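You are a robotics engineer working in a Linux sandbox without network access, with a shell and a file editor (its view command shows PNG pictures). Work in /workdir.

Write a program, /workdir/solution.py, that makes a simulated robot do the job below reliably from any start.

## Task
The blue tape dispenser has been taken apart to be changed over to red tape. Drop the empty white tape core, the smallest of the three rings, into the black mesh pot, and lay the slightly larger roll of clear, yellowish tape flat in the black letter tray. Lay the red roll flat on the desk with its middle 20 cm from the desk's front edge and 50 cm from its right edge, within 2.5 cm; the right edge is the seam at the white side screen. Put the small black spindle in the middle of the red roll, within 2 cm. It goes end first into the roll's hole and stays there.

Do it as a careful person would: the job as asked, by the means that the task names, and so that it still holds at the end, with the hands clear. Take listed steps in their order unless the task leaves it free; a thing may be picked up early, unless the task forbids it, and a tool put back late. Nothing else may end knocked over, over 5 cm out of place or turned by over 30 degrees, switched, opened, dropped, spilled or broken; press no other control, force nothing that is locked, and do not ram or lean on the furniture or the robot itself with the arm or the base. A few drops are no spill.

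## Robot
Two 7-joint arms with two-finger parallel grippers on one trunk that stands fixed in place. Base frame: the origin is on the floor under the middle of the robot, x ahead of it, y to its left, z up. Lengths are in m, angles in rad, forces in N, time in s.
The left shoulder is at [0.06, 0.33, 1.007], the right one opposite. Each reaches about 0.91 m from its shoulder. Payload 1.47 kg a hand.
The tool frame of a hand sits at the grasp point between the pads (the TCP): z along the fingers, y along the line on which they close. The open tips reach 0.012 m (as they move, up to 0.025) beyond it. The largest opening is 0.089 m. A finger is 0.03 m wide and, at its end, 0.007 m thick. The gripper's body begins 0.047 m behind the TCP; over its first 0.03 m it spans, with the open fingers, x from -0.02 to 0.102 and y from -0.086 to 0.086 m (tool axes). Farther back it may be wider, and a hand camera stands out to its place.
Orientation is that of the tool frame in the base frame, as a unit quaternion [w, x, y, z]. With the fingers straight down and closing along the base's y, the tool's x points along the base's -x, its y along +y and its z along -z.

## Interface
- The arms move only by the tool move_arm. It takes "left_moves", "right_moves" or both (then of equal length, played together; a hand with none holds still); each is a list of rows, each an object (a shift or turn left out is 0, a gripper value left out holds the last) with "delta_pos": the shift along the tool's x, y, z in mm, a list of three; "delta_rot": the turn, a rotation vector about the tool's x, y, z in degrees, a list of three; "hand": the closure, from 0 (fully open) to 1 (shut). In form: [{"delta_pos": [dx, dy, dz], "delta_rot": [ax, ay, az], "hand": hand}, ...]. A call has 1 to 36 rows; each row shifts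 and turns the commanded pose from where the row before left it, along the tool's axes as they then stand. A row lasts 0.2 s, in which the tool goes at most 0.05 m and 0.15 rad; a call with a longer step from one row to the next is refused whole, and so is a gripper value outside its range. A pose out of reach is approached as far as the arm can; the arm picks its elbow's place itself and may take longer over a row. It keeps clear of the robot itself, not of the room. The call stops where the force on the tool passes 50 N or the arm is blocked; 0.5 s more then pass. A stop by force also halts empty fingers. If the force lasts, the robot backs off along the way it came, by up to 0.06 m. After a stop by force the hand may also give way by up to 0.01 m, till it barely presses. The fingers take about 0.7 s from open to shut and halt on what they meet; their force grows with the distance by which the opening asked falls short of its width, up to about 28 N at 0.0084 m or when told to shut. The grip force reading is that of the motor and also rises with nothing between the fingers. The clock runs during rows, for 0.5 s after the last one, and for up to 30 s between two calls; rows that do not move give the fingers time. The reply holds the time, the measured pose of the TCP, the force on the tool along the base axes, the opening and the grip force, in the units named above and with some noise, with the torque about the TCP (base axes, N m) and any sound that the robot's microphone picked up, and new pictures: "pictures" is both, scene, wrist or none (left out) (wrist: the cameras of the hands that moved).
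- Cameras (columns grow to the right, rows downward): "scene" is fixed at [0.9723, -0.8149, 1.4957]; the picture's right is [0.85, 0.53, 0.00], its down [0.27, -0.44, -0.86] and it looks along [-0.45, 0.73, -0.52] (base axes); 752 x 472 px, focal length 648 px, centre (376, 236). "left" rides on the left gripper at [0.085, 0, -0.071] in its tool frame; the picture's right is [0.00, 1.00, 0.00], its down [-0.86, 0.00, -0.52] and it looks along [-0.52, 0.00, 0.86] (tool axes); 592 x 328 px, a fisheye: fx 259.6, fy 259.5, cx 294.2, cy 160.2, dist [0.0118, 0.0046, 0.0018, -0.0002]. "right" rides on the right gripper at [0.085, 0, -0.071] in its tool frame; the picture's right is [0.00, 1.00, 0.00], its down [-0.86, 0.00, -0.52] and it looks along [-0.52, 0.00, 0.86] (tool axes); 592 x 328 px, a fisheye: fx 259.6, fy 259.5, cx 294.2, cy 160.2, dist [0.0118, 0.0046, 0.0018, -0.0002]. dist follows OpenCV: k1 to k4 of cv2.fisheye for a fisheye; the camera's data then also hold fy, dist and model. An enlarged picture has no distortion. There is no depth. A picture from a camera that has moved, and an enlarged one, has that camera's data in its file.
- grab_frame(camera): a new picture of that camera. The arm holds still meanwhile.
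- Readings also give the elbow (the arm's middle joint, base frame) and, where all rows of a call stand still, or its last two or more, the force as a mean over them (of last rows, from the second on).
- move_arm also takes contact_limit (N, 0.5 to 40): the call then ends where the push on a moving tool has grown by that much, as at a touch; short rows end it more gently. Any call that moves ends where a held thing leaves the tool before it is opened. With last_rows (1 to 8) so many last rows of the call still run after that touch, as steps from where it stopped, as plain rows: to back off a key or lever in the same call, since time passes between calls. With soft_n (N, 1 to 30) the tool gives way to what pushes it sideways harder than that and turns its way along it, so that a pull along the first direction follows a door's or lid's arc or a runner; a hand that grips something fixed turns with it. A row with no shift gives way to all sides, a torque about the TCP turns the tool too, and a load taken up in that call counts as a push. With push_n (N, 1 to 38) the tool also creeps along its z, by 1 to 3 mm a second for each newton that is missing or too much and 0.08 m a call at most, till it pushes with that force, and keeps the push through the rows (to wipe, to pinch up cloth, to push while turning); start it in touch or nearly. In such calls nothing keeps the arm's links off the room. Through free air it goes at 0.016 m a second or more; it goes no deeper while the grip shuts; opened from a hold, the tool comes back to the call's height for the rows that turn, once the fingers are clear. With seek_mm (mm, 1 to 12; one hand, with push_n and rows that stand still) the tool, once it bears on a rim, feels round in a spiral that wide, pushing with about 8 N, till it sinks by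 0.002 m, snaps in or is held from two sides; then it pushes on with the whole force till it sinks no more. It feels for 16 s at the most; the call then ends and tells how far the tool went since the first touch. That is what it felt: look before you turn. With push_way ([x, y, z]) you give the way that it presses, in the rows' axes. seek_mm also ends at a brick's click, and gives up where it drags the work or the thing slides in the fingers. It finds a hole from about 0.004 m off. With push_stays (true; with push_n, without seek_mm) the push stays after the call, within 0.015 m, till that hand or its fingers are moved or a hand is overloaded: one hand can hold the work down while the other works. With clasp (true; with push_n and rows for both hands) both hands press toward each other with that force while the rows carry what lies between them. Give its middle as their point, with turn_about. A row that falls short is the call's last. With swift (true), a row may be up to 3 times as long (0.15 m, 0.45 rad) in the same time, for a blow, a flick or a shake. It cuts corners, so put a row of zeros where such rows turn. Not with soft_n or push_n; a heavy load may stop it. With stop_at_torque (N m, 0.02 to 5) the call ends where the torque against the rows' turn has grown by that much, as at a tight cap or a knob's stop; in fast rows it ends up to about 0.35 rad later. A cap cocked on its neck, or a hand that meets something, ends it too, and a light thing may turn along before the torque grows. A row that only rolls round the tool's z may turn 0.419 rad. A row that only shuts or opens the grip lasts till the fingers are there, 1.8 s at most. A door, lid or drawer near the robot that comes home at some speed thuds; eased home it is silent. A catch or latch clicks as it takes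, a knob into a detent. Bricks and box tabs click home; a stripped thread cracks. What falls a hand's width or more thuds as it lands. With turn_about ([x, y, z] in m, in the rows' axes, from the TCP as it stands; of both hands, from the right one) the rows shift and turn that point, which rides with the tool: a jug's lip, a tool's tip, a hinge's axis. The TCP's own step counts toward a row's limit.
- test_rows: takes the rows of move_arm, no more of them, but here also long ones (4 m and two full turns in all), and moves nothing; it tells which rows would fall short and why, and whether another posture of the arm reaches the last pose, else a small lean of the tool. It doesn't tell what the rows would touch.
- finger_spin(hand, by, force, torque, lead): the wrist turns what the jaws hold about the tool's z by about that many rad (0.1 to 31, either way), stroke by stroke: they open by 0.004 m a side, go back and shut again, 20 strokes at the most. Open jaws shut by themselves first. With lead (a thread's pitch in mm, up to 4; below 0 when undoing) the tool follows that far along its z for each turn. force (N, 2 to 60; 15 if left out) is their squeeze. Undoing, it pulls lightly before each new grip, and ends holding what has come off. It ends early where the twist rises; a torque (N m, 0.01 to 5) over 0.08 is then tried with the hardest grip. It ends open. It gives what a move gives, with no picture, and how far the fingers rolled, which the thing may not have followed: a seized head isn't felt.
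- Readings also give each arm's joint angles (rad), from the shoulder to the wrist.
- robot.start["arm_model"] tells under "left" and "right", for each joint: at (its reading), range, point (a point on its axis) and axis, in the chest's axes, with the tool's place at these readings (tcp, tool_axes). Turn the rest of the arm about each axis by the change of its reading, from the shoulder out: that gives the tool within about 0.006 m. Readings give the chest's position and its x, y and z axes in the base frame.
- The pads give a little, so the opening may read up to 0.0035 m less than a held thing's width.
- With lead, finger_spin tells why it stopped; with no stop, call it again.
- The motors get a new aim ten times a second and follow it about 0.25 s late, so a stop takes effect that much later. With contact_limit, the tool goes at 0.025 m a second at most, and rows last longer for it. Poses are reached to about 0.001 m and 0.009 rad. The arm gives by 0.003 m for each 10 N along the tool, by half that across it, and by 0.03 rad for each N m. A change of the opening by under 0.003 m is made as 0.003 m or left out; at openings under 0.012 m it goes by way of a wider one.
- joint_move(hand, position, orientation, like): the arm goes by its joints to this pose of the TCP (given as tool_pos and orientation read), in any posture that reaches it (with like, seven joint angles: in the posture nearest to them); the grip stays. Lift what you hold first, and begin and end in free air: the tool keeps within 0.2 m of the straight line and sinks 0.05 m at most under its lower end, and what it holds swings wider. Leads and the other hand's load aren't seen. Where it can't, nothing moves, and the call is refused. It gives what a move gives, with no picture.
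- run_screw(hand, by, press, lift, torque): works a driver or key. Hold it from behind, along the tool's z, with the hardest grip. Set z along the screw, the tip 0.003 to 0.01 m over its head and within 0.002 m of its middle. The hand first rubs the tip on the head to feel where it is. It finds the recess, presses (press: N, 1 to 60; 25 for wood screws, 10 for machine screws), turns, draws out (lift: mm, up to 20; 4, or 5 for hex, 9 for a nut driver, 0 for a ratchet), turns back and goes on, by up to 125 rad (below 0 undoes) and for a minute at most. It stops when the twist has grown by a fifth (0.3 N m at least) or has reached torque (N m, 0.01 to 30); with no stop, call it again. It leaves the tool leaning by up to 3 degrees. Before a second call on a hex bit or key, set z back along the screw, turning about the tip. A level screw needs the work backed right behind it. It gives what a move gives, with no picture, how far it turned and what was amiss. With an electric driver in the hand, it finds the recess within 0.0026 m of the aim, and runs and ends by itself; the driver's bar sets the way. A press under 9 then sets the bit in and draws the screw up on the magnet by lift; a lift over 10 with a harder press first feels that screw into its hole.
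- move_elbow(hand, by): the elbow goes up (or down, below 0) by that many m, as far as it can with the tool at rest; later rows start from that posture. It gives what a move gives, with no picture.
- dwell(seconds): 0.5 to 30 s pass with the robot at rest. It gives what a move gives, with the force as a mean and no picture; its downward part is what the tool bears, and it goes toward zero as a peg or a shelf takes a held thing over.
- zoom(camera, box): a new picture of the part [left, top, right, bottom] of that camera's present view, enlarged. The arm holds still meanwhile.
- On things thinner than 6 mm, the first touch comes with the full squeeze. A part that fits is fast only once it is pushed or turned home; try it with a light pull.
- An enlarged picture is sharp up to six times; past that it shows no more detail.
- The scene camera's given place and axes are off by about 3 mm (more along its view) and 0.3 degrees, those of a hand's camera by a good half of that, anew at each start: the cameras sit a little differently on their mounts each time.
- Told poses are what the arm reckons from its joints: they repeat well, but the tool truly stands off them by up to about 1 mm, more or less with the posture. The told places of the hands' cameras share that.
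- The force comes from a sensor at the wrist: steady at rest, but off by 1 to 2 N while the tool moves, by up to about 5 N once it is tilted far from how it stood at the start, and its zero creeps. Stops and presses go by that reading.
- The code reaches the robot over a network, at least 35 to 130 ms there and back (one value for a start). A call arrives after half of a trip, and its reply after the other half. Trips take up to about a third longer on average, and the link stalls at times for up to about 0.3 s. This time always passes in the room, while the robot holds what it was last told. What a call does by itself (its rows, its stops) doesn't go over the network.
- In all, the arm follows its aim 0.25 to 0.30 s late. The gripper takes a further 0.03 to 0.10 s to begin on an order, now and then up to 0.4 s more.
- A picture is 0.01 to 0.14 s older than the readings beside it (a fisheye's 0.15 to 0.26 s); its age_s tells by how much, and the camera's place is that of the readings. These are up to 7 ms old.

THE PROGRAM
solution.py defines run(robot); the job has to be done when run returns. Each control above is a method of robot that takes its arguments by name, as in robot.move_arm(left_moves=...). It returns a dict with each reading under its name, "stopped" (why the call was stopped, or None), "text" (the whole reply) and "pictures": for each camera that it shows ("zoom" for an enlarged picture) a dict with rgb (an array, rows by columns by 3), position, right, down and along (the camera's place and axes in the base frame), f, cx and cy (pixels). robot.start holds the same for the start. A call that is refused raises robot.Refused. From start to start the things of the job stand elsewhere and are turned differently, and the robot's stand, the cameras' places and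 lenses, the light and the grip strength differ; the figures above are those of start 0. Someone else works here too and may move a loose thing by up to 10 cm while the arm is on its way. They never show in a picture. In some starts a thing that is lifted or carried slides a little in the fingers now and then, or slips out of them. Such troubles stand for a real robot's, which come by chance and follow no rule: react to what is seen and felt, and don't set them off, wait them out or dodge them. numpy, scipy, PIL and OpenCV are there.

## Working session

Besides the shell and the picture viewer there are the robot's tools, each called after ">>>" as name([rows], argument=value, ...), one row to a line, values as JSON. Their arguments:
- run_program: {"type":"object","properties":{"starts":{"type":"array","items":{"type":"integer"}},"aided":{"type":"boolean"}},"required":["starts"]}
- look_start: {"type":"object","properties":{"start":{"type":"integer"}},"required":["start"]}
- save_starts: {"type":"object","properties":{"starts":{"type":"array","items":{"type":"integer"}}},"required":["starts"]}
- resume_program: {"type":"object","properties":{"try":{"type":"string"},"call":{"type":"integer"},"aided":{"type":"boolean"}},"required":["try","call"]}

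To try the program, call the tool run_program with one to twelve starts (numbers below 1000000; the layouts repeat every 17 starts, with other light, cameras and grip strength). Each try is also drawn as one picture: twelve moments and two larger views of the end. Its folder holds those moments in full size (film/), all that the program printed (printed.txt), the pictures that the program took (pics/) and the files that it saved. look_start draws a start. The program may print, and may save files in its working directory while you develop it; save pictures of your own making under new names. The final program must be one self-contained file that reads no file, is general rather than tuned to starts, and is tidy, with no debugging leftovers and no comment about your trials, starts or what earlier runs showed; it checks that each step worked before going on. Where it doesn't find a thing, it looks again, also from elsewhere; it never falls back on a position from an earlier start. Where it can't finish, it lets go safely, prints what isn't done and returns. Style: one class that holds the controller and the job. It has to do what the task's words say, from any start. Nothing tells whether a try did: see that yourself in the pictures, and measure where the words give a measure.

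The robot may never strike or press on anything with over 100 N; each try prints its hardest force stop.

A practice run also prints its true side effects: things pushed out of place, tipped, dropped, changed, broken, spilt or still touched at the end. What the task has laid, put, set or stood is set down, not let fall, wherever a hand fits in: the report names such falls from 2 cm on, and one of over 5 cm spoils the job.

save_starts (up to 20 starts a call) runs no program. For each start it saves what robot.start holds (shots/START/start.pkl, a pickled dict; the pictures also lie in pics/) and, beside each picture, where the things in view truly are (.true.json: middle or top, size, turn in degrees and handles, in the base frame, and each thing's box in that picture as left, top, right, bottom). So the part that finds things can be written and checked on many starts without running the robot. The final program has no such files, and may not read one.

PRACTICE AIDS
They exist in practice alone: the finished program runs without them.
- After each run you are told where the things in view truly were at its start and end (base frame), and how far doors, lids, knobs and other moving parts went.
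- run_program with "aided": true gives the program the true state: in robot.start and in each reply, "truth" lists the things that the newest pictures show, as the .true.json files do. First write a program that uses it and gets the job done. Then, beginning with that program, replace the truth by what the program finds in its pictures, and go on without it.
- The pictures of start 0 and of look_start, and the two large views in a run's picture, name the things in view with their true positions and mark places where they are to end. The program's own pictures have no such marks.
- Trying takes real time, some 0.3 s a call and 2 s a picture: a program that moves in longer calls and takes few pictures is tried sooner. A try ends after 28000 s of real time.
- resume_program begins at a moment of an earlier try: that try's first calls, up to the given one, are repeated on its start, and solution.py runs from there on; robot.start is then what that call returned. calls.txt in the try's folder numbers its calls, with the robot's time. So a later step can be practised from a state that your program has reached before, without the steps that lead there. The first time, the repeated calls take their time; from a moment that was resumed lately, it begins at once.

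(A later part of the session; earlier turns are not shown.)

```bash
cd /workdir; cat dev/p1_head.py; cat dev/p2_see.py
```

```text
"""Sorts the parts of a tape dispenser on a desk with a two-armed robot.

A pose is [x, y, z, heading, lean, roll] of the TCP. The heading is the way that the hand
camera's side faces, and a positive lean swings the fingers towards that side.
"""
import itertools

import cv2
import numpy as np
from scipy import ndimage, optimize
from scipy.spatial.transform import Rotation

UP = np.array([0.0, 0.0, 1.0])
SIDE = {"left": 1, "right": -1}

# The robot.
SHOULDER = {hand: np.array([0.06, 0.33 * side, 1.007]) for hand, side in SIDE.items()}
UPPER_ARM, FOREARM, WRIST_OFFSET, HAND_LENGTH = 0.298, 0.351, 0.076, 0.247
SHORTEST_STRETCH, EASY_STRETCH, LONGEST_STRETCH = 0.22, 0.632, 0.644
LEAST_LEAN, MOST_LEAN, MOST_SPIN = -0.55, 1.0, 2.45
CAMERA = np.array([0.085, 0.0, -0.071])
FULL_GAP, PAD_HALF_WIDTH = 0.089, 0.016

# The furniture and the things.
DESK, DESK_WIDTH = 0.75, 1.08
SCREEN_START, SCREEN_HEIGHT, SCREEN_THICKNESS = 0.25, 0.185, 0.012
TRAY_HALF, TRAY_HEIGHT, TRAY_LIP, FLOOR_THICKNESS = np.array([0.1275, 0.1725]), 0.065, 0.012, 0.004
POT_RADIUS, POT_HEIGHT = 0.04, 0.098
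RING_HEIGHT = 0.012
RING_WALLS = ((0.0128, 0.0136), (0.0161, 0.01735))
SPINDLE_HALF, BARREL_HALF = 0.015, 0.0105
BARREL_RADIUS, BARREL_END_RADIUS, BARREL_BORE = 0.01185, 0.01145, 0.01006
WIDTH = {"core": 0.0345, "clear": 0.042, "red": 0.0465, "spindle": 0.0245}

# How the spindle can rest, as its tilt and the height of its middle.
ON_PIN, ON_END, LEANING, LYING = (0.0, SPINDLE_HALF), (0.0, BARREL_HALF), (0.45, 0.0146), (np.pi / 2, BARREL_RADIUS)

# The red roll's place, from the desk's front edge and from its right edge.
GOAL_FROM_FRONT, GOAL_FROM_RIGHT = 0.20, 0.50

STEPS = {"core": "drop the core into the pot", "clear": "lay the clear roll in the tray",
         "red": "lay the red roll in its place", "spindle": "put the spindle into the red roll"}
ROUNDS = 12

# Where the hand cameras look down from, and how that pattern shifts from one survey to the next.
STATIONS = {"left": ((0.48, 0.5), (0.76, 0.5), (0.76, 0.2), (0.48, 0.2)),
            "right": ((0.48, -0.4), (0.76, -0.4), (0.76, -0.1), (0.48, -0.1))}
STATION_SHIFTS = ((0.0, 0.0), (0.04, -0.07), (-0.05, 0.1), (0.08, 0.06), (-0.04, -0.12))
STATION_HEIGHT, TRAVEL_HEIGHT, HOVER, LOWEST_CARRY = 0.38, DESK + 0.27, 0.14, 0.035


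class TapeChangeover:
    """The controller and the job. A step that fails raises RuntimeError and is tried again."""

    def __init__(self, robot):
        self.robot = robot
        self.state = dict(robot.start)
        self.mounts = {hand: self.camera_mount(hand) for hand in SIDE}
        self.shifts = {hand: np.zeros(3) for hand in SIDE}
        self.carried = None
        self.lifted = set()
        self.failed_grips = []
        self.front = None
        self.seam = None
        self.tray = None
        self.pot = None
        self.places = {}
        self.spindle_axis = UP
        self.spokes = 0.0
        self.clutter = None

    # ---------------------------------------------------------------- geometry

    @staticmethod
    def wrap(angle):
        return (angle + np.pi) % (2 * np.pi) - np.pi

    @staticmethod
    def unit(vectors):
        return vectors / np.maximum(np.linalg.norm(vectors, axis=-1, keepdims=True), 1e-12)

    @staticmethod
    def level(angle):
        """Horizontal unit vectors."""
        return np.stack([np.cos(angle), np.sin(angle), np.zeros_like(angle)], -1)

    @staticmethod
    def apart(a, b):
        """Horizontal distance."""
        return float(np.hypot(a[0] - b[0], a[1] - b[1]))

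    @staticmethod
    def grid(xs, ys, z):
        x, y = np.meshgrid(xs, ys, indexing="ij")
        return np.stack([x, y, np.full_like(x, z)], -1)

    @staticmethod
    def axes(pose):
        """The tool's axes, as columns, at a pose."""
        return Rotation.from_euler("ZYX", [pose[3], -pose[4], np.pi + pose[5]]).as_matrix()

    @staticmethod
    def raised(pose, height):
        return pose + np.array([0, 0, height, 0, 0, 0])

    @staticmethod
    def bearing(hand, point):
        return np.arctan2(point[1] - SHOULDER[hand][1], point[0] - SHOULDER[hand][0])

    def frame(self, hand):
        """The measured place and axes of a tool."""
        w, x, y, z = self.state[hand + "_orientation"]
        return np.array(self.state[hand + "_tool_pos"]), Rotation.from_quat([x, y, z, w]).as_matrix()

    def pose(self, hand):
        """The measured pose, its heading unwound as the last joint stands."""
        place, axes = self.frame(hand)
        heading, pitch, roll = Rotation.from_matrix(axes).as_euler("ZYX")
        about = self.bearing(hand, place) + SIDE[hand] * self.state[hand + "_joint angles"][6]
        return np.array([*place, about + self.wrap(heading - about), -pitch, self.wrap(roll - np.pi)])

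    def gap(self, hand):
        return self.state[hand + "_finger_gap"]

    @staticmethod
    def fingertip(gap):
        """How far the tips reach beyond the TCP at an opening."""
        return np.sqrt(0.055 ** 2 - (gap / 2 - 0.009) ** 2) - 0.030

    def hand_parts(self, gap):
        """Points on the hand's parts in tool axes: those that its camera sees, and the others."""
        tip, half = self.fingertip(gap), gap / 2
        knee_y = np.interp(gap, [0, 0.025, 0.049, FULL_GAP], [0.055, 0.063, 0.074, 0.087])
        knee_z = np.interp(gap, [0, 0.025, 0.049, FULL_GAP], [-0.038, -0.042, -0.049, -0.066])
        finger = [(0.016, half, half + 0.007, tip - 0.039, tip),
                  (0.008, half, half + 0.014, tip - 0.040, tip - 0.008),
                  (0.014, half + 0.002, half + 0.018, -0.050, tip - 0.038),
                  (0.007, half + 0.015, (half + 0.018 + knee_y) / 2, -0.060, (tip + knee_z) / 2 - 0.012),
                  (0.007, 0.050, knee_y, knee_z - 0.020, knee_z + 0.012)]
        seen = [(-x, x, s * y0, s * y1, z0, z1) for s in (-1, 1) for x, y0, y1, z0, z1 in finger]
        seen.append((-0.024, 0.030, -0.052, 0.052, -0.090, -0.047))
        others = [(-0.040, 0.040, -0.052, 0.052, -0.150, -0.090), (-0.057, -0.030, -0.018, 0.018, -0.120, -0.080),
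                  (0.075, 0.110, -0.022, 0.022, -0.100, -0.066), (0.030, 0.080, -0.012, 0.012, -0.120, -0.090),
                  (-0.045, 0.045, -0.045, 0.045, -0.300, -0.150)]
        return [self.box_points(box, 0.008) for box in seen], [self.box_points(box, 0.016) for box in others]

    @staticmethod
    def box_points(box, spacing):
        """Points on a box's two x faces and its far z face."""
        ticks = [np.linspace(a, b, int(abs(b - a) / spacing) + 2) for a, b in zip(box[::2], box[1::2])]
        points = np.stack(np.meshgrid(*ticks, indexing="ij"), -1)
        keep = np.ones(points.shape[:3], bool)
        keep[1:-1, 1:-1, :-1] = False
        return points[keep]

    def from_front(self, points):
        """Distance behind the desk's front edge."""
        offset, angle = self.front
        return np.asarray(points)[..., :2] @ self.level(angle)[:2] - offset

    def desk_point(self, depth, across, z=DESK):
        """The point so far behind the front edge and so far to the left along it."""
        offset, angle = self.front
        depth, across = np.asarray(depth)[..., None], np.asarray(across)[..., None]
        return (offset + depth) * self.level(angle) + across * self.level(angle + np.pi / 2) + z * UP

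    @staticmethod
    def outside_box(points, box, half):
        """Signed horizontal distance from a rectangle that stands at (x, y, yaw)."""
        dx, dy = points[..., 0] - box[0], points[..., 1] - box[1]
        u = np.abs(dx * np.cos(box[2]) + dy * np.sin(box[2])) - half[0]
        v = np.abs(dy * np.cos(box[2]) - dx * np.sin(box[2])) - half[1]
        return np.hypot(np.maximum(u, 0), np.maximum(v, 0)) + np.minimum(np.maximum(u, v), 0)

    def goal(self):
        return self.desk_point(GOAL_FROM_FRONT, self.seam + GOAL_FROM_RIGHT, DESK + RING_HEIGHT / 2)

    def in_tray(self, point):
        return self.outside_box(np.asarray(point), self.tray, TRAY_HALF) < 0

    def in_pot(self, point):
        return self.apart(point, self.pot) < POT_RADIUS

    def ground(self, point):
        """Height of what a thing at this place lies on."""
        return DESK + FLOOR_THICKNESS * (self.in_tray(point) or self.in_pot(point))

    # ---------------------------------------------------------------- cameras

    def call(self, control, **arguments):
        reply = getattr(self.robot, control)(**arguments)
        self.state.update(reply)
        return reply

    def camera_mount(self, hand):
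        """A hand camera's data in its tool's axes."""
        place, axes = self.frame(hand)
        mount = dict(self.robot.start["pictures"][hand])
        mount["position"] = axes.T @ (mount["position"] - place)
        mount.update({name: axes.T @ mount[name] for name in ("right", "down", "along")})
        return mount

    @staticmethod
    def project(camera, points):
        offset = np.asarray(points) - camera["position"]
        x, y, z = offset @ camera["right"], offset @ camera["down"], offset @ camera["along"]
        if camera.get("model") == "fisheye":
            radius = np.maximum(np.hypot(x, y), 1e-9)
            angle = np.arctan2(radius, z)
            scale = angle * np.polyval([*camera["dist"][::-1], 1.0], angle ** 2) / radius
        else:
            scale = 1 / np.maximum(z, 1e-3)
        return np.stack([camera["cx"] + camera["f"] * x * scale,
                         camera["cy"] + camera.get("fy", camera["f"]) * y * scale], -1)

    def sample(self, view, layer, points):
        """A picture layer's values where these points appear; NaN where they are not seen."""
        pixels = np.clip(self.project(view, points), -10, 2000).astype(np.float32)
        shape = pixels.shape[:-1]
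        values = cv2.remap(view[layer], pixels.reshape(-1, shape[-1], 2), None, cv2.INTER_LINEAR,
                           borderMode=cv2.BORDER_CONSTANT, borderValue=(np.nan,) * 3)
        return values.reshape(shape + view[layer].shape[2:])

    def develop(self, picture, hand):
        """Adds log brightness and log colour, both relative to the desk, with the hand blanked out."""
        place, axes = self.frame(hand)
        view = dict(picture, position=picture["position"] + axes @ self.shifts[hand], hand=(place, axes, self.gap(hand)))
        rgb = cv2.GaussianBlur(picture["rgb"].astype(np.float32) + 5, (0, 0), 0.6)
        hidden = np.zeros(rgb.shape[:2], np.uint8)
        for part in self.hand_parts(self.gap(hand))[0]:
            outline = cv2.convexHull(np.clip(self.project(view, place + part @ axes.T), -9000, 9000).astype(np.int32))
            cv2.fillConvexPoly(hidden, outline, 1)
            cv2.polylines(hidden, [outline], True, 1, int(view["f"] * 0.04))
        if view.get("model") == "fisheye":
            rows, columns = np.indices(hidden.shape)
            hidden[np.hypot(columns - view["cx"], rows - view["cy"]) > 1.08 * view["f"]] = 1
        view["bare"] = np.log(rgb.mean(2))
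        view["colour"] = np.where(hidden[..., None], np.nan, np.log(rgb))
        desk = self.sample(view, "colour", self.grid(np.arange(0.36, 1.0, 0.006), np.arange(-0.6, 0.7, 0.006), DESK))
        desk = desk[np.isfinite(desk[..., 0])]
        if len(desk) < 20:
            desk = np.log(rgb[::8, ::8]).reshape(-1, 3)
        brightness = desk.mean(1)
        white = np.median(desk[np.abs(brightness - np.percentile(brightness, 80, method="nearest")) < 0.1], 0)
        view["colour"] -= white
        view["grey"] = np.where(hidden, np.nan, view["bare"] - white.mean())
        return view

    def frame_view(self, hand):
        """The hand camera's whole picture."""
        return self.develop(self.call("grab_frame", camera=hand)["pictures"][hand], hand)

    def zoom_view(self, hand, point, span):
        """An enlarged picture, about span wide, round a point."""
        place, axes = self.frame(hand)
        camera = dict(self.mounts[hand], position=place + axes @ self.mounts[hand]["position"])
        camera.update({name: axes @ camera[name] for name in ("right", "down", "along")})
        height, width = camera["rgb"].shape[:2]
        half = max(camera["f"] * np.arctan2(span / 2, np.linalg.norm(point - camera["position"])), width / 12)
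        u, v = np.clip(self.project(camera, point), 20, [width - 20, height - 20])
        tall = min(half / 2, v, height - v)
        box = [max(u - half, 0), v - tall, min(u + half, width), v + tall]
        return self.develop(self.call("zoom", camera=hand, box=[int(b) for b in box])["pictures"]["zoom"], hand)

    # ---------------------------------------------------------------- fitting outlines

    def circle(self, centre, radius, axis=UP, count=72):
        """Points on a circle, its tangents there, and the ways outward."""
        first = self.unit(np.cross(axis, [0.6, 0.8, 0.0]) + 1e-9 * UP)
        second = np.cross(axis, first)
        angles = np.linspace(0, 2 * np.pi, count, endpoint=False)[:, None]
        outward = np.cos(angles) * first + np.sin(angles) * second
        return centre + radius * outward, np.cos(angles) * second - np.sin(angles) * first, outward

    def segment(self, start, end, outward, count):
        """Points on a straight edge, in the same form as a circle's."""
        points = np.linspace(start, end, count + 2)[1:-1]
        return points, np.tile(self.unit(end - start), (count, 1)), np.tile(outward, (count, 1))

    def finger_edges(self, view, shift):
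        """The outline of the fingers' ends, as seen by a camera that is shifted on its mount."""
        place, axes, gap = view["hand"]
        inner, outer, tip = gap / 2, gap / 2 + 0.0078, self.fingertip(gap) - 0.0007
        lines = np.array([((0.0145, inner + 0.0025, tip), (0.0145, outer - 0.001, tip), (1, 0, 1)),
                          ((0.012, inner, tip - 0.0005), (-0.012, inner, tip - 0.0005), (0, -1, 0)),
                          ((-0.014, inner, tip - 0.004), (-0.014, inner, tip - 0.030), (0, -1, 0)),
                          ((0.0145, outer, tip - 0.002), (0.0145, outer, tip - 0.016), (0, 1, 0))])
        origin = place - axes @ shift
        return [self.segment(origin + start, origin + end, outward, 10)
                for start, end, outward in np.vstack([lines, lines * [1, -1, 1]]) @ axes.T]

    def ring_edges(self, view, top, axis=UP):
        """The two white walls on a ring's upper face. An edge's third part points to its bright side."""
        edges = []
        for inner, outer in RING_WALLS:
            points, tangents, outward = self.circle(top, outer, axis)
            edges += [self.circle(top, inner, axis), (points, tangents, -outward)]
        return edges

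    def spindle_edges(self, view, centre, axis):
        """The spindle's outline, and the bore and the pin of the end that faces the camera."""
        sight = self.unit(view["position"] - centre)
        axis = axis if axis @ sight >= 0 else -axis
        across, aslant = self.unit(np.cross(axis, sight) + 1e-9), np.linalg.norm(np.cross(axis, sight))
        edges = []
< truncated lines 306-388 >
...mum_filter(scores, size)))
        return [points[tuple(index)] for index in sorted(found, key=lambda index: -scores[tuple(index)])]

    def plan_grid(self, centre, half, spacing, z):
        ticks = np.arange(-half, half, spacing)
        return self.grid(centre[0] + ticks, centre[1] + ticks, z)

    def darkness(self, views, points):
        """From 0 (as light as the desk) to 1, weighted towards the lightest view; NaN where none sees it."""
        stack = np.array([np.clip((-self.sample(view, "grey", points) - 0.2) / 0.3, 0, 1) for view in views])
        mean = np.nansum(stack, 0) / np.maximum(np.isfinite(stack).sum(0), 1)
        return 0.7 * mean + 0.3 * np.fmin.reduce(stack)

    def find_front(self, views):
        """The desk's front edge: the long line where the dark floor gives way to the light top."""
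        xs, ys = np.arange(0.2, 0.62, 0.002), np.arange(-0.6, 0.7, 0.01)
        rise = np.zeros((len(xs), len(ys)))
        for view in views:
            grey = self.sample(view, "grey", self.grid(xs, ys, DESK))
            rise[2:-2] += np.nan_to_num(np.clip(grey[4:] - grey[:-4], -0.1, 0.3) * (grey[4:] > -0.35))
        lines = []
        for angle in np.radians(np.arange(-12, 12.1, 0.25)):
            rows = (xs[:, None] - np.tan(angle) * ys - xs[0]) / 0.002
            total = ndimage.map_coordinates(rise, [rows, np.broadcast_to(np.arange(len(ys)), rows.shape)], order=1)
            total = ndimage.gaussian_filter1d(total.mean(1), 1)
            lines.append((total.max(), xs[total.argmax()] * np.cos(angle), angle))
        strength, offset, angle = max(lines)
        return (offset, angle) if strength > 0.08 else None

    def find_tray(self, views, centre, half):
        """The tray's (x, y, yaw) within half of a centre, and its match."""
        spacing = 0.006
        points = self.plan_grid(centre, half + 0.25, spacing, DESK + FLOOR_THICKNESS)
        dark = np.nan_to_num(self.darkness(views, points) - 0.4) * (self.from_front(points) > 0)
        local = self.plan_grid((0, 0), 0.25, spacing, 0)
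        guesses = []
        for yaw in np.radians(np.arange(0, 180, 5)):
            distance = self.outside_box(local, (0, 0, yaw), TRAY_HALF)
            kernel = (distance < 0) * np.where(distance > -0.03, 1.0, 0.3) - ((distance > 0) & (distance < 0.03))
            scores = cv2.filter2D(dark.astype(np.float32), -1, kernel.astype(np.float32), borderType=cv2.BORDER_CONSTANT)
            scores[np.abs(points[..., :2] - centre[:2]).max(-1) > half] = -np.inf
            guesses.append((scores.max(), *points.reshape(-1, 3)[scores.argmax(), :2], yaw))
        best = int(np.argmax([guess[0] for guess in guesses]))
        starts = [np.add(guesses[i][1:], (0, 0, turn)) for i in (best, best - len(guesses) // 2) for turn in (0, np.pi)]
        return max((self.fit(views, self.tray_edges, start, (1, 1, 6), (0.024, 0.012, 0.006, 0.003), 0.4)
                    for start in starts), key=lambda fit: fit[1])

    def find_pot(self, views, centre, half):
        """The pot's (x, y) within half of a centre, and its match."""
        spacing = 0.003
        points = self.plan_grid(centre, half + 0.06, spacing, DESK + FLOOR_THICKNESS)
        dark = np.nan_to_num(self.darkness(views, points)).astype(np.float32) * (self.from_front(points) > 0)
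        scores = (cv2.filter2D(dark, -1, self.band(-1, 0.035, spacing))
                  - cv2.filter2D(dark, -1, self.band(0.044, 0.056, spacing)))
        scores[self.outside_box(points, self.tray, TRAY_HALF) < 0.02] = 0
        fits = [(None, 0.0)]
        for guess in self.peaks(scores, points, 0.2, 15)[:3]:
            showing = [view for view in views if np.isfinite(self.sample(view, "grey", guess[None]))[0]]
            showing.sort(key=lambda view: self.apart(view["position"], guess))
            if showing:
                fits.append(self.fit(showing[:3], self.pot_edges, guess[:2], (1, 1), (0.004, 0.002), 0.4))
        return max(fits, key=lambda fit: fit[1])

    def hidden_by_tray(self, view, points):
        heights = np.linspace(0, TRAY_HEIGHT, 5) / (view["position"][2] - DESK)
        return np.any([self.outside_box(points + share * (view["position"] - points), self.tray, TRAY_HALF) < 0.005
                       for share in heights], 0)

    def find_seam(self, views):
        """Where the desk's right edge crosses the front edge: by the dark seam, else by the screen on it."""
        across = np.arange(-0.8, -0.15, 0.001)
        seam, screen = np.zeros(len(across)), np.zeros(len(across))
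        for view in views:
            points = self.desk_point(*np.meshgrid(np.arange(0.005, SCREEN_START, 0.005), across, indexing="ij"))
            grey = np.where(self.hidden_by_tray(view, points), np.nan, self.sample(view, "grey", points))
            sides = np.minimum(np.roll(grey, 3, 1), np.roll(grey, -3, 1))
            seam += np.nansum(np.clip((sides - grey - 0.08) / 0.15, 0, 1) * (sides > -0.5), 0)
            depths = np.arange(SCREEN_START + 0.05, SCREEN_START + 0.25, 0.005)
            grey = self.sample(view, "grey", self.desk_point(*np.meshgrid(depths, across, indexing="ij"),
                                                             DESK + SCREEN_HEIGHT))
            sides = np.maximum(np.roll(grey, 10, 1), np.roll(grey, -10, 1))
            screen += np.nansum(np.clip((grey - sides) / 0.15, 0, 1) * (grey > 0), 0)
        seam, screen = ndimage.gaussian_filter1d(seam, 1), ndimage.gaussian_filter1d(screen, 4)
        if screen.max() > 12:
            seam[np.abs(across - across[screen.argmax()]) > 0.025] = 0
            return across[(seam if seam.max() > 4 else screen).argmax()]
        return across[seam.argmax()] if seam.max() > 10 else None

    def ring_name(self, view, top):
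        """Tells the rings apart by the tape round their cores; None if too little of it is seen."""
        far_side = self.circle(top, 1)[2] @ self.unit((top - view["position"]) * [1, 1, 0]) > -0.2
        wall, tape, red_tape, beside, around = (
            np.mean([self.sample(view, "colour", self.circle(top, radius)[0]) for radius in radii], 0)
            for radii in ((0.0165, 0.017), (0.0186, 0.0193, 0.02), (0.0219, 0.0225), (0.0222, 0.0232), (0.027, 0.029)))

        def typical(colours):
            colours = colours[np.isfinite(colours[:, 0])]
            return np.median(colours, 0) if len(colours) > 10 else np.full(3, np.nan)

        red, green, _ = typical(red_tape)
        glaring = red - max(typical(around[far_side])[0], 0) > 0.2 and red - green > 0.02
        if red - green > 0.2 or glaring:
            return "red"
        edge = typical((tape - beside)[far_side])
        if np.isnan(edge[0]):
            return None
        taped = edge[1] - edge[2] + 0.1 * edge.mean() > 0.03 and typical((tape - wall)[far_side]).mean() > -0.45
        return "clear" if taped else "core"

    def find_rings(self, view, centre, half):
        """(match, name, middle) of the rings that lie flat within half of a centre, best first."""
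        z = self.ground(centre) + RING_HEIGHT
        spacing = np.clip(np.linalg.norm(view["position"] - [*centre[:2], z]) / view["f"], 0.0003, 0.0006)
        points = self.plan_grid(centre, half + 0.02, spacing, z)
        colour = np.nan_to_num(self.sample(view, "colour", points))
        grey, groove = colour.mean(2), self.band(0.0143, 0.0157, spacing)
        inner, outer = (cv2.filter2D(grey, -1, self.band(*wall, spacing) - groove) for wall in RING_WALLS)
        red = cv2.filter2D(colour[..., 0] - colour[..., 1], -1, self.band(0.018, 0.023, spacing) - groove) > 0.3
        scores = np.where(red, outer, np.minimum(inner + 0.05, outer))
        rings = []
        for guess in self.peaks(scores, points, 0.05, int(0.03 / spacing))[:8]:
            top, score = self.fit([view], self.ring_edges, guess, (1, 1, 3), (0.0004,), 0.12)
            if score > 0.3 and abs(top[2] - z) < 0.03:
                sight = top - view["position"]
                top = top + sight * (self.ground(top) + RING_HEIGHT - top[2]) / sight[2]
                rings.append((score, self.ring_name(view, top), top - RING_HEIGHT / 2 * UP))
        return sorted(rings, key=lambda ring: -ring[0])

    def find_spindles(self, view, centre, half, stances):
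        """(match, middle, axis) of what may be the spindle within half of a centre, in one of these stances."""
        spacing = 0.0015
        points = self.plan_grid(centre, half + 0.03, spacing, DESK + SPINDLE_HALF)
        grey = self.sample(view, "grey", points)
        dark = np.clip((-grey - 0.4) / 0.5, 0, 1)
        scores = (cv2.filter2D(np.nan_to_num(dark), -1, self.band(-1, 0.010, spacing))
                  - cv2.filter2D(np.nan_to_num(dark, nan=0.7), -1, self.band(0.018, 0.026, spacing)))
        scores[(self.from_front(points) < -0.005) | (self.outside_box(points, self.tray, TRAY_HALF) < 0.005)
               | (np.linalg.norm(points[..., :2] - self.pot, axis=-1) < POT_RADIUS + 0.005)] = 0
        pixel = np.linalg.norm(view["position"] - [*centre[:2], DESK]) / view["f"]
        steps = [step for step in (0.0024, 0.0012, 0.0006, 0.0003) if step > 0.7 * pixel]
        found = []
        for guess in self.peaks(scores, points, 0.45, 15)[:3]:
            tint = self.sample(view, "colour", self.circle(guess, 0.008)[0])
            if np.median(np.abs(np.nan_to_num(tint[:, 2] - tint[:, 0]))) > 0.35:
                continue
            for stance in stances:
                def outline(view, values):
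                    return self.spindle_edges(view, *self.resting(stance, *values))

                def first_match(towards):
                    return self.match([view], outline, [*guess[:2], towards], 0.0024, 0.6)

                turns = sorted(np.radians(np.arange(0, 360, 30)), key=first_match)[-2:] if stance[0] else [0.0]
                for towards in turns:
                    values, score = self.fit([view], outline, [*guess[:2], towards], (1, 1, 120), steps, 0.6)
                    found.append((score, *self.resting(stance, *values)))
        return sorted(found, key=lambda spindle: -spindle[0])

    def spoke_angle(self, view, centre):
        """The heading of one of the upright spindle's six spokes; its ribs are in line with them."""
        angles = np.linspace(0, 2 * np.pi, 120, endpoint=False)
        points = centre + BARREL_HALF * UP + np.linspace(0.0055, 0.009, 5)[:, None, None] * self.level(angles)
        return np.angle(np.nansum(self.sample(view, "grey", points) * np.exp(6j * angles))) / 6

    def find_spindle_end(self, view, guesses):
        """Match, middle and axis of the spindle by its upper end alone, from guesses of middle and axis."""
        sight = self.unit(guesses[0][0] - view["position"])
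        sideways = self.unit(np.cross(sight, UP))
        ways = np.array([np.cross(sideways, sight), sideways, sight])

        def stance(values):
            return values[:3] @ ways, self.unit(np.array([*values[3:], 1.0]))

        def outline(view, values):
            top, axis = stance(values)
            points, tangents, outward = self.circle(top, BARREL_END_RADIUS, axis)
            far = outward @ self.unit(sight - (sight @ axis) * axis) > 0.3
            return [self.circle(top, BARREL_BORE, axis, 144), (points[far], tangents[far], outward[far])]

        guesses = [np.array([*ways @ (middle + BARREL_HALF * axis), *axis[:2] / axis[2]]) for middle, axis in guesses]
        likely = sorted(guesses, key=lambda guess: -self.match([view], outline, guess, 0.0006, 0.6, "bare"))
        scales = (1, 1, 6, 100, 100)
        values, score = max((self.fit([view], outline, guess, scales, (0.0006, 0.0003), 0.6, "bare")
                             for guess in guesses[:1] + likely[:5]), key=lambda fit: fit[1])
        top, axis = stance(self.fit([dict(view, linear=np.exp(view["bare"]))], lambda *both: outline(*both)[:1],
                                    values, scales, (0.0002, 0.0001, 0.0001), 40, "linear")[0])
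        return score, top - BARREL_HALF * axis, axis

    def find_held_spindle(self, view, inside):
        """Match, middle and axis of the spindle between the fingers, which may have slid from its place there."""
        place, axes, _ = view["hand"]
        slides = itertools.product(np.arange(-0.008, 0.0081, 0.001), np.arange(-0.0016, 0.0017, 0.0008),
                                   np.arange(-0.003, 0.0121, 0.003), (-0.3, 0, 0.3))
        return self.find_spindle_end(view, [(place + axes @ (inside + slide), self.unit(UP + tilt * axes[:, 0]))
                                            for *slide, tilt in [(0, 0, 0, 0), *slides]])

    def find_spindle_in_roll(self, view, roll):
        """Match, middle and axis of the spindle if it stands in the roll's hole or sticks out of it askew."""
        foot = roll - RING_HEIGHT / 2 * UP
        guesses = [(foot + (SPINDLE_HALF + height) * UP, UP) for height in np.arange(0, 0.0081, 0.001)]
        for tilt, towards in itertools.product(np.arange(0.15, 0.8, 0.1), np.radians(np.arange(0, 360, 10))):
            axis = np.cos(tilt) * UP + np.sin(tilt) * self.level(towards)
            guesses += [(foot + (0.012 + height) * UP + 0.009 * axis, axis) for height in (-0.002, 0.001)]
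        score, middle, axis = self.find_spindle_end(view, guesses)
        top = middle + BARREL_HALF * axis
        sight = (top - view["position"]) / self.apart(top, view["position"])
        over_roll = top + sight * ((roll - top)[:2] @ sight[:2])
        if axis[2] > 0.985 and self.apart(over_roll, roll) < 0.002:
            return score, over_roll - BARREL_HALF * UP, UP
        return score * (np.linalg.norm(middle - roll - 0.012 * UP) < 0.018), middle, axis

    def find_clutter(self, views):
        """A map of the distance from whatever else stands on the desk: what differs from it in every view."""
        ticks = np.arange(0.3, 1.1, 0.01), np.arange(-0.7, 0.8, 0.01), np.arange(DESK + 0.005, DESK + 0.25, 0.01)
        points = np.stack(np.meshgrid(*ticks, indexing="ij"), -1)
        seen, solid = np.zeros(points.shape[:3], int), np.ones(points.shape[:3], bool)
        for view in views:
            colour = np.nan_to_num(view["colour"])
            odd = ((colour.mean(2) < -0.5) | (np.ptp(colour, axis=2) > 0.25)).astype(np.uint8)
            odd = cv2.dilate(cv2.morphologyEx(odd, cv2.MORPH_CLOSE, np.ones((7, 7))), np.ones((3, 3)))
            odd = self.sample(dict(view, odd=odd + 0 * view["grey"]), "odd", points)
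            seen += np.isfinite(odd)
            solid &= ~(odd < 0.5)
        solid = np.logical_and.accumulate(solid & (seen > 1), 2)
        solid &= (self.from_front(points) > 0.005) & (self.outside_box(points, self.tray, TRAY_HALF) > 0.03)
        for place, radius in [(self.pot, 0.07)] + [(place, 0.035) for place in self.places.values()]:
            solid &= np.linalg.norm(points[..., :2] - place[:2], axis=-1) > radius
        solid[-1, -1, 0] = True
        return points[0, 0, 0], ndimage.distance_transform_edt(~solid, 0.01) - 0.005
```

```bash
cd /workdir; sed -n 30,130p dev/p2_see.py
```

```text
        edges = []
        for inner, outer in RING_WALLS:
            points, tangents, outward = self.circle(top, outer, axis)
            edges += [self.circle(top, inner, axis), (points, tangents, -outward)]
        return edges

    def spindle_edges(self, view, centre, axis):
        """The spindle's outline, and the bore and the pin of the end that faces the camera."""
        sight = self.unit(view["position"] - centre)
        axis = axis if axis @ sight >= 0 else -axis
        across, aslant = self.unit(np.cross(axis, sight) + 1e-9), np.linalg.norm(np.cross(axis, sight))
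        edges = []
        for end in (1, -1):
            points, tangents, outward = self.circle(centre + end * BARREL_HALF * axis, BARREL_END_RADIUS, axis)
            shown = end * np.sum(outward * (view["position"] - points), 1) < 0
            edges.append((points[shown], tangents[shown], (points - centre)[shown]))
            side = centre + end * BARREL_RADIUS * across
            edges.append(self.segment(side - 0.008 * axis, side + 0.008 * axis, end * across, 2 + int(20 * aslant)))
        if axis @ sight > 0.3:
            edges.append(self.circle(centre + BARREL_HALF * axis, BARREL_BORE, axis))
        return edges

    def resting(self, stance, x, y, towards):
        """Middle and axis of the spindle that rests at a place with its axis tilted towards a heading."""
        tilt, height = stance
        return np.array([x, y, self.ground((x, y)) + height]), np.cos(tilt) * UP + np.sin(tilt) * self.level(towards)

    def pot_edges(self, view, centre):
        """Both sides of the pot's rim and the outline of its bottom."""
        top = np.array([*centre, DESK + POT_HEIGHT - 0.001])
        points, tangents, outward = self.circle(top, POT_RADIUS - 0.004)
        return [self.circle(top, POT_RADIUS), (points, tangents, -outward),
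                self.circle(np.array([*centre, DESK + FLOOR_THICKNESS]), POT_RADIUS - 0.001)]

    def tray_edges(self, view, tray):
        """The tray's outline: of each wall the foot if it faces the camera, else the top. The last wall is low."""
        edges = []
        for wall in range(4):
            outward, along = self.level(tray[2] + wall * np.pi / 2), self.level(tray[2] + (wall + 1) * np.pi / 2)
            middle = np.array([*tray[:2], DESK]) + (TRAY_HALF[wall % 2] - 0.003) * outward
            facing = (view["position"] - middle) @ outward > 0
            middle[2] += 0.003 if facing else TRAY_HEIGHT if wall < 3 else TRAY_LIP
            half = TRAY_HALF[1 - wall % 2] * along
            edges.append(self.segment(middle - half, middle + half, outward + (-UP if facing else UP) * 0.5, 24))
        return edges

    def contrast(self, view, edges, step, layer="grey"):
        """How much brighter the picture is a step to the bright side of each edge point than to the other."""
        points, tangents, bright = (np.concatenate(part) for part in zip(*edges))
        across = self.unit(np.cross(tangents, view["position"] - points))
        across *= step * np.sign(np.sum(across * bright, 1, keepdims=True))
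        values = self.sample(view, layer, np.stack([points + across, points - across]))
        return values[0] - values[1]

    def match(self, views, outline, values, step, strong, layer="grey"):
        """How well an outline is borne out by the pictures, from -1 to 1."""
        contrast = np.concatenate([self.contrast(view, outline(view, values), step, layer) for view in views])
        seen = np.isfinite(contrast)
        return float(np.tanh(contrast[seen] / strong).sum() / max(seen.sum(), 0.7 * len(contrast) / len(views)))

    def fit(self, views, outline, values, scales, steps, strong, layer="grey"):
        """Shifts an outline's values to the best match, with ever finer steps; gives them and the match."""
        values, score = np.array(values, float), 0.0
        for step in steps:
            simplex = values + np.vstack([np.zeros(len(values)), np.diag(scales) * step])
            result = optimize.minimize(lambda v: -self.match(views, outline, v, step, strong, layer), values,
                                       method="Nelder-Mead", options={"initial_simplex": simplex, "xatol": step / 8,
                                                                      "fatol": 1e-3, "maxfev": 60 * len(values)})
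            values, score = result.x, -result.fun
        return values, score

    def calibrate(self, hand, views, also):
        """Finds how far a hand's camera sits off its told place, by its fingers, and corrects its views."""
        shift, score = self.fit(views, self.finger_edges, np.zeros(3), (1, 1, 1), (0.004, 0.002, 0.001, 0.0005),
                                1.0, "bare")
        if score > 0.25 and np.linalg.norm(self.shifts[hand] + shift) < 0.012:
            self.shifts[hand] += shift
            for view in views + also:
                view["position"] = view["position"] + view["hand"][1] @ shift

    # ---------------------------------------------------------------- finding things

    @staticmethod
    def band(inner, outer, spacing):
        """A kernel that averages over a ring."""
        ticks = np.arange(-int(0.032 / spacing) if outer < 0.032 else -int(outer / spacing) - 1, 1) * spacing
        ticks = np.concatenate([ticks, -ticks[-2::-1]])
        radius = np.hypot(*np.meshgrid(ticks, ticks))
        kernel = np.clip(np.minimum(radius - inner, outer - radius) / spacing + 0.5, 0, 1)
        return (kernel / kernel.sum()).astype(np.float32)

    @staticmethod
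    def peaks(scores, points, least, size):
        """The points of a map's local maxima, best first."""
        found = np.argwhere((scores > least) & (scores == ndimage.maximum_filter(scores, size)))
        return [points[tuple(index)] for index in sorted(found, key=lambda index: -scores[tuple(index)])]

    def plan_grid(self, centre, half, spacing, z):
        ticks = np.arange(-half, half, spacing)
        return self.grid(centre[0] + ticks, centre[1] + ticks, z)
```

```bash
cd /workdir; sed -n 1,300p dev/p3_act.py
```

```text
    # ---------------------------------------------------------------- planning

    def wrist(self, hand, pose):
        """From the shoulder to the joint at the forearm's end."""
        fingers = self.axes(pose)[:, 2]
        reach = pose[:3] - HAND_LENGTH * fingers - SHOULDER[hand]
        return reach - WRIST_OFFSET * self.unit(reach - (reach @ fingers) * fingers)

    def stretch(self, hand, pose):
        return np.linalg.norm(self.wrist(hand, pose))

    def within_reach(self, hand, pose):
        """The pose, drawn in towards the shoulder if the arm is too short for it."""
        pose = np.array(pose, float)
        for _ in range(30):
            if self.stretch(hand, pose) > EASY_STRETCH:
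                pose[:3] -= 0.01 * self.level(self.bearing(hand, pose))
        return pose

    def posture(self, hand, pose):
        """Roughly the joint angles that reach a pose with the elbow up."""
        reach = self.wrist(hand, pose)
        length, bearing = np.linalg.norm(reach), np.arctan2(reach[1], reach[0])
        at_elbow = np.arccos(np.clip((UPPER_ARM ** 2 + FOREARM ** 2 - length ** 2) / (2 * UPPER_ARM * FOREARM), -1, 1))
        at_shoulder = np.arccos(np.clip((UPPER_ARM ** 2 + length ** 2 - FOREARM ** 2) / (2 * UPPER_ARM * length), -1, 1))
        shoulder, elbow = np.arccos(reach[2] / length) - at_shoulder - 0.177, np.pi + 0.40 - at_elbow
        spin = self.wrap(pose[3] - bearing)
        return [-SIDE[hand] * bearing, shoulder, 0.0, elbow, 0.0,
                np.pi - elbow - shoulder - pose[4] * np.cos(spin), SIDE[hand] * spin]

    def clearance(self, points, ignored=()):
        """Each point's distance from the nearest obstacle."""
        def from_round(place, radius):
            return np.linalg.norm(points[..., :2] - place[:2], axis=-1) - radius

        across = points[..., :2] @ self.level(self.front[1] + np.pi / 2)[:2] - self.seam
        screens = np.maximum(np.minimum(np.abs(across), np.abs(across - DESK_WIDTH)) - SCREEN_THICKNESS,
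                             SCREEN_START - 0.01 - self.from_front(points))
        prisms = [(screens, DESK + SCREEN_HEIGHT),
                  (np.abs(self.outside_box(points, self.tray, TRAY_HALF) + 0.002) - 0.005, DESK + TRAY_HEIGHT)]
        if "pot" not in ignored:
            prisms.append((from_round(self.pot, POT_RADIUS + 0.002), DESK + POT_HEIGHT))
        prisms += [(from_round(place, WIDTH[name] / 2 + 0.002), 2 * place[2] - DESK)
                   for name, place in self.places.items() if name not in ignored]
        corner, distances = self.clutter
        nearest = ndimage.map_coordinates(distances, np.moveaxis((points - corner) / 0.01, -1, 0), order=1, mode="nearest")
        for beside, top in prisms:
            above = points[..., 2] - top
            nearest = np.minimum(nearest, np.hypot(np.maximum(beside, 0), np.maximum(above, 0))
                                 + np.minimum(np.maximum(beside, above), 0))
        return nearest

    def hand_cloud(self, *gaps):
        return np.concatenate([part for gap in gaps for parts in self.hand_parts(gap) for part in parts])

    def in_hand(self, name, lean, depth):
        """Where a thing's middle lies in tool axes when the pads' lowest corner is so far below it."""
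        side = -1 if lean >= 0 else 1
        inset = min(PAD_HALF_WIDTH * np.cos(lean), max(0.006, 0.0035 / max(np.tan(abs(lean)), 1e-3)))
        corner = np.array([side * PAD_HALF_WIDTH, 0, self.fingertip(WIDTH[name])])
        return corner + self.axes([0, 0, 0, 0, lean, 0]).T @ [-side * inset, 0, depth]

    def pose_holding(self, middle, inside, heading, lean, roll=0.0):
        """The pose that brings the point inside, given in tool axes, to middle."""
        pose = np.array([*middle, heading, lean, roll])
        pose[:3] -= self.axes(pose) @ inside
        return pose

    def best_pose(self, hand, name, middles, inside, lean, ignored, headings=None, taking=False):
        """(merit, pose) of the roomiest and easiest way to hold a thing at one of these places, or None."""
        cloud = self.hand_cloud(WIDTH[name], WIDTH[name] + 0.018)
        cloud = np.vstack([cloud, np.linspace(CAMERA, inside, 10)[:-1]])
        options = []
        for rank, middle in enumerate(middles):
            bearing = self.bearing(hand, middle)
            spins = np.radians(np.arange(-140, 141, 10)) if headings is None else self.wrap(headings - bearing)
            for spin in spins[np.abs(spins) <= MOST_SPIN]:
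                pose = self.pose_holding(middle, inside, bearing + spin, lean)
                stretches = [self.stretch(hand, self.raised(pose, height)) for height in (0, HOVER)]
                if min(stretches) < SHORTEST_STRETCH or max(stretches) > LONGEST_STRETCH:
                    continue
                room = self.clearance(pose[:3] + cloud @ self.axes(pose).T, ignored).min()
                merit = 100 * min(room, 0.015) + 5 * min(room, 0.04) - 0.1 * abs(spin) - 0.05 * rank
                merit -= max(stretches) + 50 * max(max(stretches) - EASY_STRETCH, 0)
                if taking:
                    merit -= 0.2 * (name == "clear") * np.sin(pose[3]) ** 2
                    merit -= 0.5 * (name == "spindle") * np.sin(3 * (pose[3] - self.spokes)) ** 2
                    merit -= sum(other == hand and np.all(np.abs(failed - pose) < [0.03, 0.03, 0.03, 0.3, 0.2, 1])
                                 for other, failed in self.failed_grips)
                if room > 0.001:
                    options.append((merit, pose))
            if options and max(merit for merit, _ in options) > 0.7:
                break
        return max(options, key=lambda option: option[0], default=None)

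    def spindle_tilt(self):
        return np.arccos(np.clip(self.spindle_axis[2], -1, 1))

    def spindle_in_roll(self):
        return ("spindle" in self.places and "red" in self.places and self.spindle_tilt() < 0.1
                and self.apart(self.places["spindle"], self.places["red"]) < 0.004)

    def ignored(self, name):
        """What is no obstacle to the hand that takes this thing."""
        pair = ("red", "spindle")
        together = all(one in self.places for one in pair) and self.apart(*map(self.places.get, pair)) < 0.02
        return pair if name in pair and together else (name,)

    def free_places(self, name):
        """Roomy places on the desk where a thing can wait, the best first."""
        depths, across = np.meshgrid(np.arange(0.1, 0.33, 0.03), self.seam + np.arange(0.3, 0.8, 0.03))
        points = self.desk_point(depths.ravel(), across.ravel(), DESK + (SPINDLE_HALF if name == "spindle" else 0.006))
        room = np.minimum(self.clearance(points, (name,)), np.linalg.norm(points - self.goal(), axis=1) - 0.03)
        merit = np.minimum(room, 0.08) - 0.1 * np.linalg.norm(points - self.places[name], axis=1)
        return [points[index] for index in np.argsort(-merit)[:4] if not self.in_tray(points[index])]

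    def targets(self, name):
        """Where a thing's middle is to be when it is let go, the best place first, and what it goes into."""
        if name == "core":
            return [np.array([*self.pot, DESK + POT_HEIGHT + RING_HEIGHT / 2])], ("pot",)
        if name == "spindle":
            return [self.places["red"] + (SPINDLE_HALF - RING_HEIGHT / 2) * UP], ("red",)
        if name == "red":
            around = [0.01 * self.level(angle) for angle in np.arange(4) * np.pi / 2]
            return [self.goal() + shift for shift in [0 * UP] + around], ()
        middle = np.array([*self.tray[:2], DESK + FLOOR_THICKNESS + RING_HEIGHT / 2])
        around = [(0.05, 0.09)[turn % 2] * self.level(self.tray[2] + turn * np.pi / 2) for turn in range(4)]
        return [middle + shift for shift in [0 * UP] + around], ()

    def best_put(self, hand, name, inside, lean, aside):
        """(merit, pose) for letting a thing go at its target or, if aside, at a free place; else None."""
        middles, into = (self.free_places(name), ()) if aside else self.targets(name)
        middles = [middle for middle in middles
                   if self.clearance(middle[None], self.ignored(name) + into)[0] > WIDTH[name] / 2 or into]
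        return self.best_pose(hand, name, middles, inside, lean, self.ignored(name) + into)

    def plan(self, name, aside):
        """The hand, the thing's place in it, and the poses for taking it and letting it go; or None.

        A leaning spindle is turned upright on the way, and a lying one is turned till it can lean.
        """
        tilt = self.spindle_tilt() if name == "spindle" else 0.0
        towards = np.arctan2(self.spindle_axis[1], self.spindle_axis[0])
        turn = min(tilt, 1.05)
        ways = [(None, 0.0)] if tilt < 0.1 else [(np.array([towards]), turn), (np.array([towards + np.pi]), -turn)]
        plans = []
        for hand, (headings, turn), lean in itertools.product(SIDE, ways, np.radians(np.arange(-24, 57, 8))):
            if not LEAST_LEAN <= lean - turn <= MOST_LEAN or (lean < 0 and headings is None):
                continue
            if tilt > 0.9:
                inside = self.in_hand(name, lean - turn, BARREL_RADIUS - 0.002)
            else:
                inside = self.in_hand(name, lean, 0.0015 if name == "spindle" else RING_HEIGHT / 2 - 0.0015)
            take = self.best_pose(hand, name, [self.places[name]], inside, lean - turn, self.ignored(name),
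                                  headings, taking=True)
            put = take and self.best_put(hand, name, inside, lean, aside)
            if put:
                plans.append((take[0] + put[0] - 0.75 * (abs(lean) + abs(lean - turn)), hand, inside, take[1], put[1]))
        return max(plans, key=lambda plan: plan[0])[1:] if plans else None

    # ---------------------------------------------------------------- moving

    def move(self, hand, *poses, step=0.03, **options):
        """Moves a tool through poses on straight lines; gives the reason if it was stopped."""
        place, axes = self.frame(hand)
        start, rows = self.pose(hand), []
        for end in map(np.array, poses):
            bearing = self.bearing(hand, end)
            end[3] = bearing + self.wrap(end[3] - bearing)
            count = int(max(np.linalg.norm((end - start)[:3]) / step, np.linalg.norm((end - start)[3:]) / 0.1)) + 1
            for pose in np.linspace(start, end, count + 1)[1:]:
                turn = Rotation.from_matrix(axes.T @ self.axes(pose)).as_rotvec(degrees=True)
                rows.append({"delta_pos": (axes.T @ (pose[:3] - place) * 1000).tolist(), "delta_rot": turn.tolist()})
                place, axes = pose[:3], self.axes(pose)
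            start = end
        rows += [{"delta_pos": [0, 0, 0]}] * 2
        for first in range(0, len(rows), 36):
            stopped = self.call("move_arm", **{hand + "_moves": rows[first:first + 36]}, **options)["stopped"]
            if stopped:
                return stopped
        return None

    def off_pose(self, hand, pose):
        """How far a tool is from a pose, a tenth of a radian counting as a centimetre."""
        place, axes = self.frame(hand)
        return max(np.linalg.norm(place - pose[:3]), 0.1 * Rotation.from_matrix(axes.T @ self.axes(pose)).magnitude())

    def go(self, hand, *poses, close=0.002, **options):
        """Moves through free air and makes sure of the arrival."""
        stopped = self.move(hand, *poses, **options)
        if not stopped and self.off_pose(hand, poses[-1]) > close:
            stopped = self.move(hand, poses[-1], **options)
        if stopped or self.off_pose(hand, poses[-1]) > close + 0.004:
            raise RuntimeError(f"the {hand} hand did not get there: {stopped or 'out of reach'}")

    def jaws(self, hand, gap):
        self.call("move_arm", **{hand + "_moves": [{"hand": float(np.clip(1 - gap / FULL_GAP, 0, 1))}]})

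    def travel(self, hand, pose):
        """Takes an empty hand to a pose by way of a safe height, and there sets the arm's posture anew."""
        start = self.pose(hand)
        if start[2] < TRAVEL_HEIGHT - 0.01:
            low = self.raised(start, max(DESK + HOVER - start[2], 0))
            self.move(hand, low, self.within_reach(hand, self.raised(start, TRAVEL_HEIGHT - start[2])))
        if self.gap(hand) < FULL_GAP - 0.003:
            self.jaws(hand, FULL_GAP)
        high = self.within_reach(hand, self.raised(pose, max(TRAVEL_HEIGHT - pose[2], 0)))
        if self.off_pose(hand, high) > 0.005:
            x, y, z, w = Rotation.from_matrix(self.axes(high)).as_quat().tolist()
            try:
                self.call("joint_move", hand=hand, position=high[:3].tolist(), orientation=[w, x, y, z],
                          like=[float(angle) for angle in self.posture(hand, high)])
            except self.robot.Refused:
                self.go(hand, high, close=0.01)
        if self.off_pose(hand, pose) > 0.005:
            self.go(hand, pose, close=0.005, step=0.02)

    def park(self, hand):
        self.travel(hand, np.array([0.36, 0.52 * SIDE[hand], DESK + 0.33, 0.0, 0.3, 0.0]))

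    def use(self, hand):
        """Gets the other hand out of this one's way."""
        self.park("left" if hand == "right" else "right")

    def look_down(self, hand, x, y):
        """Brings a hand's camera high over a point."""
        self.use(hand)
        self.travel(hand, self.within_reach(hand, self.pose_holding([x, y, DESK + STATION_HEIGHT], CAMERA, 0.0, 0.38)))

    def check_grip(self, hand, name):
        if abs(self.gap(hand) - WIDTH[name]) > 0.005:
            raise RuntimeError(f"the {name} is not in the hand")

    def carry(self, hand, name, inside, end, into=()):
        """Takes the held thing to a pose, no higher than the things on the way call for."""
        start = self.pose(hand)
        end = np.array(end)
        end[3] = self.bearing(hand, end) + self.wrap(end[3] - self.bearing(hand, end))
        cloud, under = self.hand_cloud(WIDTH[name]), self.circle(-SPINDLE_HALF * UP, WIDTH[name] / 2, count=12)[0]
        path = np.linspace(start, end, int(self.apart(start, end) / 0.02 + abs(end[3] - start[3]) / 0.2) + 2)
        points = np.concatenate([np.vstack([cloud @ self.axes(pose).T, self.axes(pose) @ inside + under])
                                 + [*pose[:2], 0] for pose in path])
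        height = max(start[2], end[2])
        while height < TRAVEL_HEIGHT and self.clearance(points + height * UP, self.ignored(name) + into).min() < 0.02:
            height += 0.015
        self.go(hand, self.raised(start, height - start[2]), self.raised(end, height - end[2]), step=0.02)
        if height > end[2] + 0.001:
            self.go(hand, end, step=0.005, contact_limit=6)
        self.check_grip(hand, name)

    def touch_down(self, hand, pose):
        """Lowers a tool to a pose, and a little further, till it meets something; gives its height over the pose."""
        if not self.move(hand, self.raised(pose, 0.009), step=0.005, contact_limit=3):
            if not self.move(hand, self.raised(pose, -0.008), step=0.001, contact_limit=3):
                raise RuntimeError("nothing was felt under the hand")
        return self.pose(hand)[2] - pose[2]

    def release(self, hand, name):
        """Opens the hand and lifts it off the thing."""
        self.jaws(hand, WIDTH[name] + 0.014)
        self.carried = None
        pose = self.pose(hand)
        self.move(hand, self.raised(pose, 0.03), step=0.005)
        self.move(hand, self.raised(pose, max(DESK + HOVER - pose[2], 0.05)), step=0.02)

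    # ---------------------------------------------------------------- looking

    def inspect(self, point, ahead):
        """A close picture of a point, from above and so far beyond it."""
        hand = min(SIDE, key=lambda hand: self.apart(SHOULDER[hand], point))
        self.look_down(hand, point[0] + ahead, point[1])
        return self.zoom_view(hand, np.array([*point[:2], DESK + 0.01]), 0.15)

    def note_spindle(self, view, centre, half):
        """Takes note of the spindle if it is in this part of a close picture, in the red roll or not."""
        found = []
        if "red" in self.places and self.apart(self.places["red"], centre) < 0.02:
            self.note_ring(view, "red", self.places["red"], 0.02)
            score, middle, axis = self.find_spindle_in_roll(view, self.places["red"])
            found = [(score, middle, axis)] if score > 0.55 else []
        found = found or self.find_spindles(view, centre, half, (ON_PIN, ON_END, LEANING, LYING))
        if not found or found[0][0] < 0.45:
            return False
        _, middle, self.spindle_axis = found[0]
        self.spokes = self.spoke_angle(view, middle)
        if self.spindle_tilt() < 0.1:
            middle[2] = max(middle[2], DESK + SPINDLE_HALF)  # a lower grip would meet the roll
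        self.places["spindle"] = middle
        return True

    def note_ring(self, view, name, centre, half):
        """Takes note of a ring if it is in this part of a picture."""
        for _, found, middle in self.find_rings(view, centre, half):
            if found == name:
                self.places[name] = middle
                return True
        return False

    def note_pot(self, hand):
```

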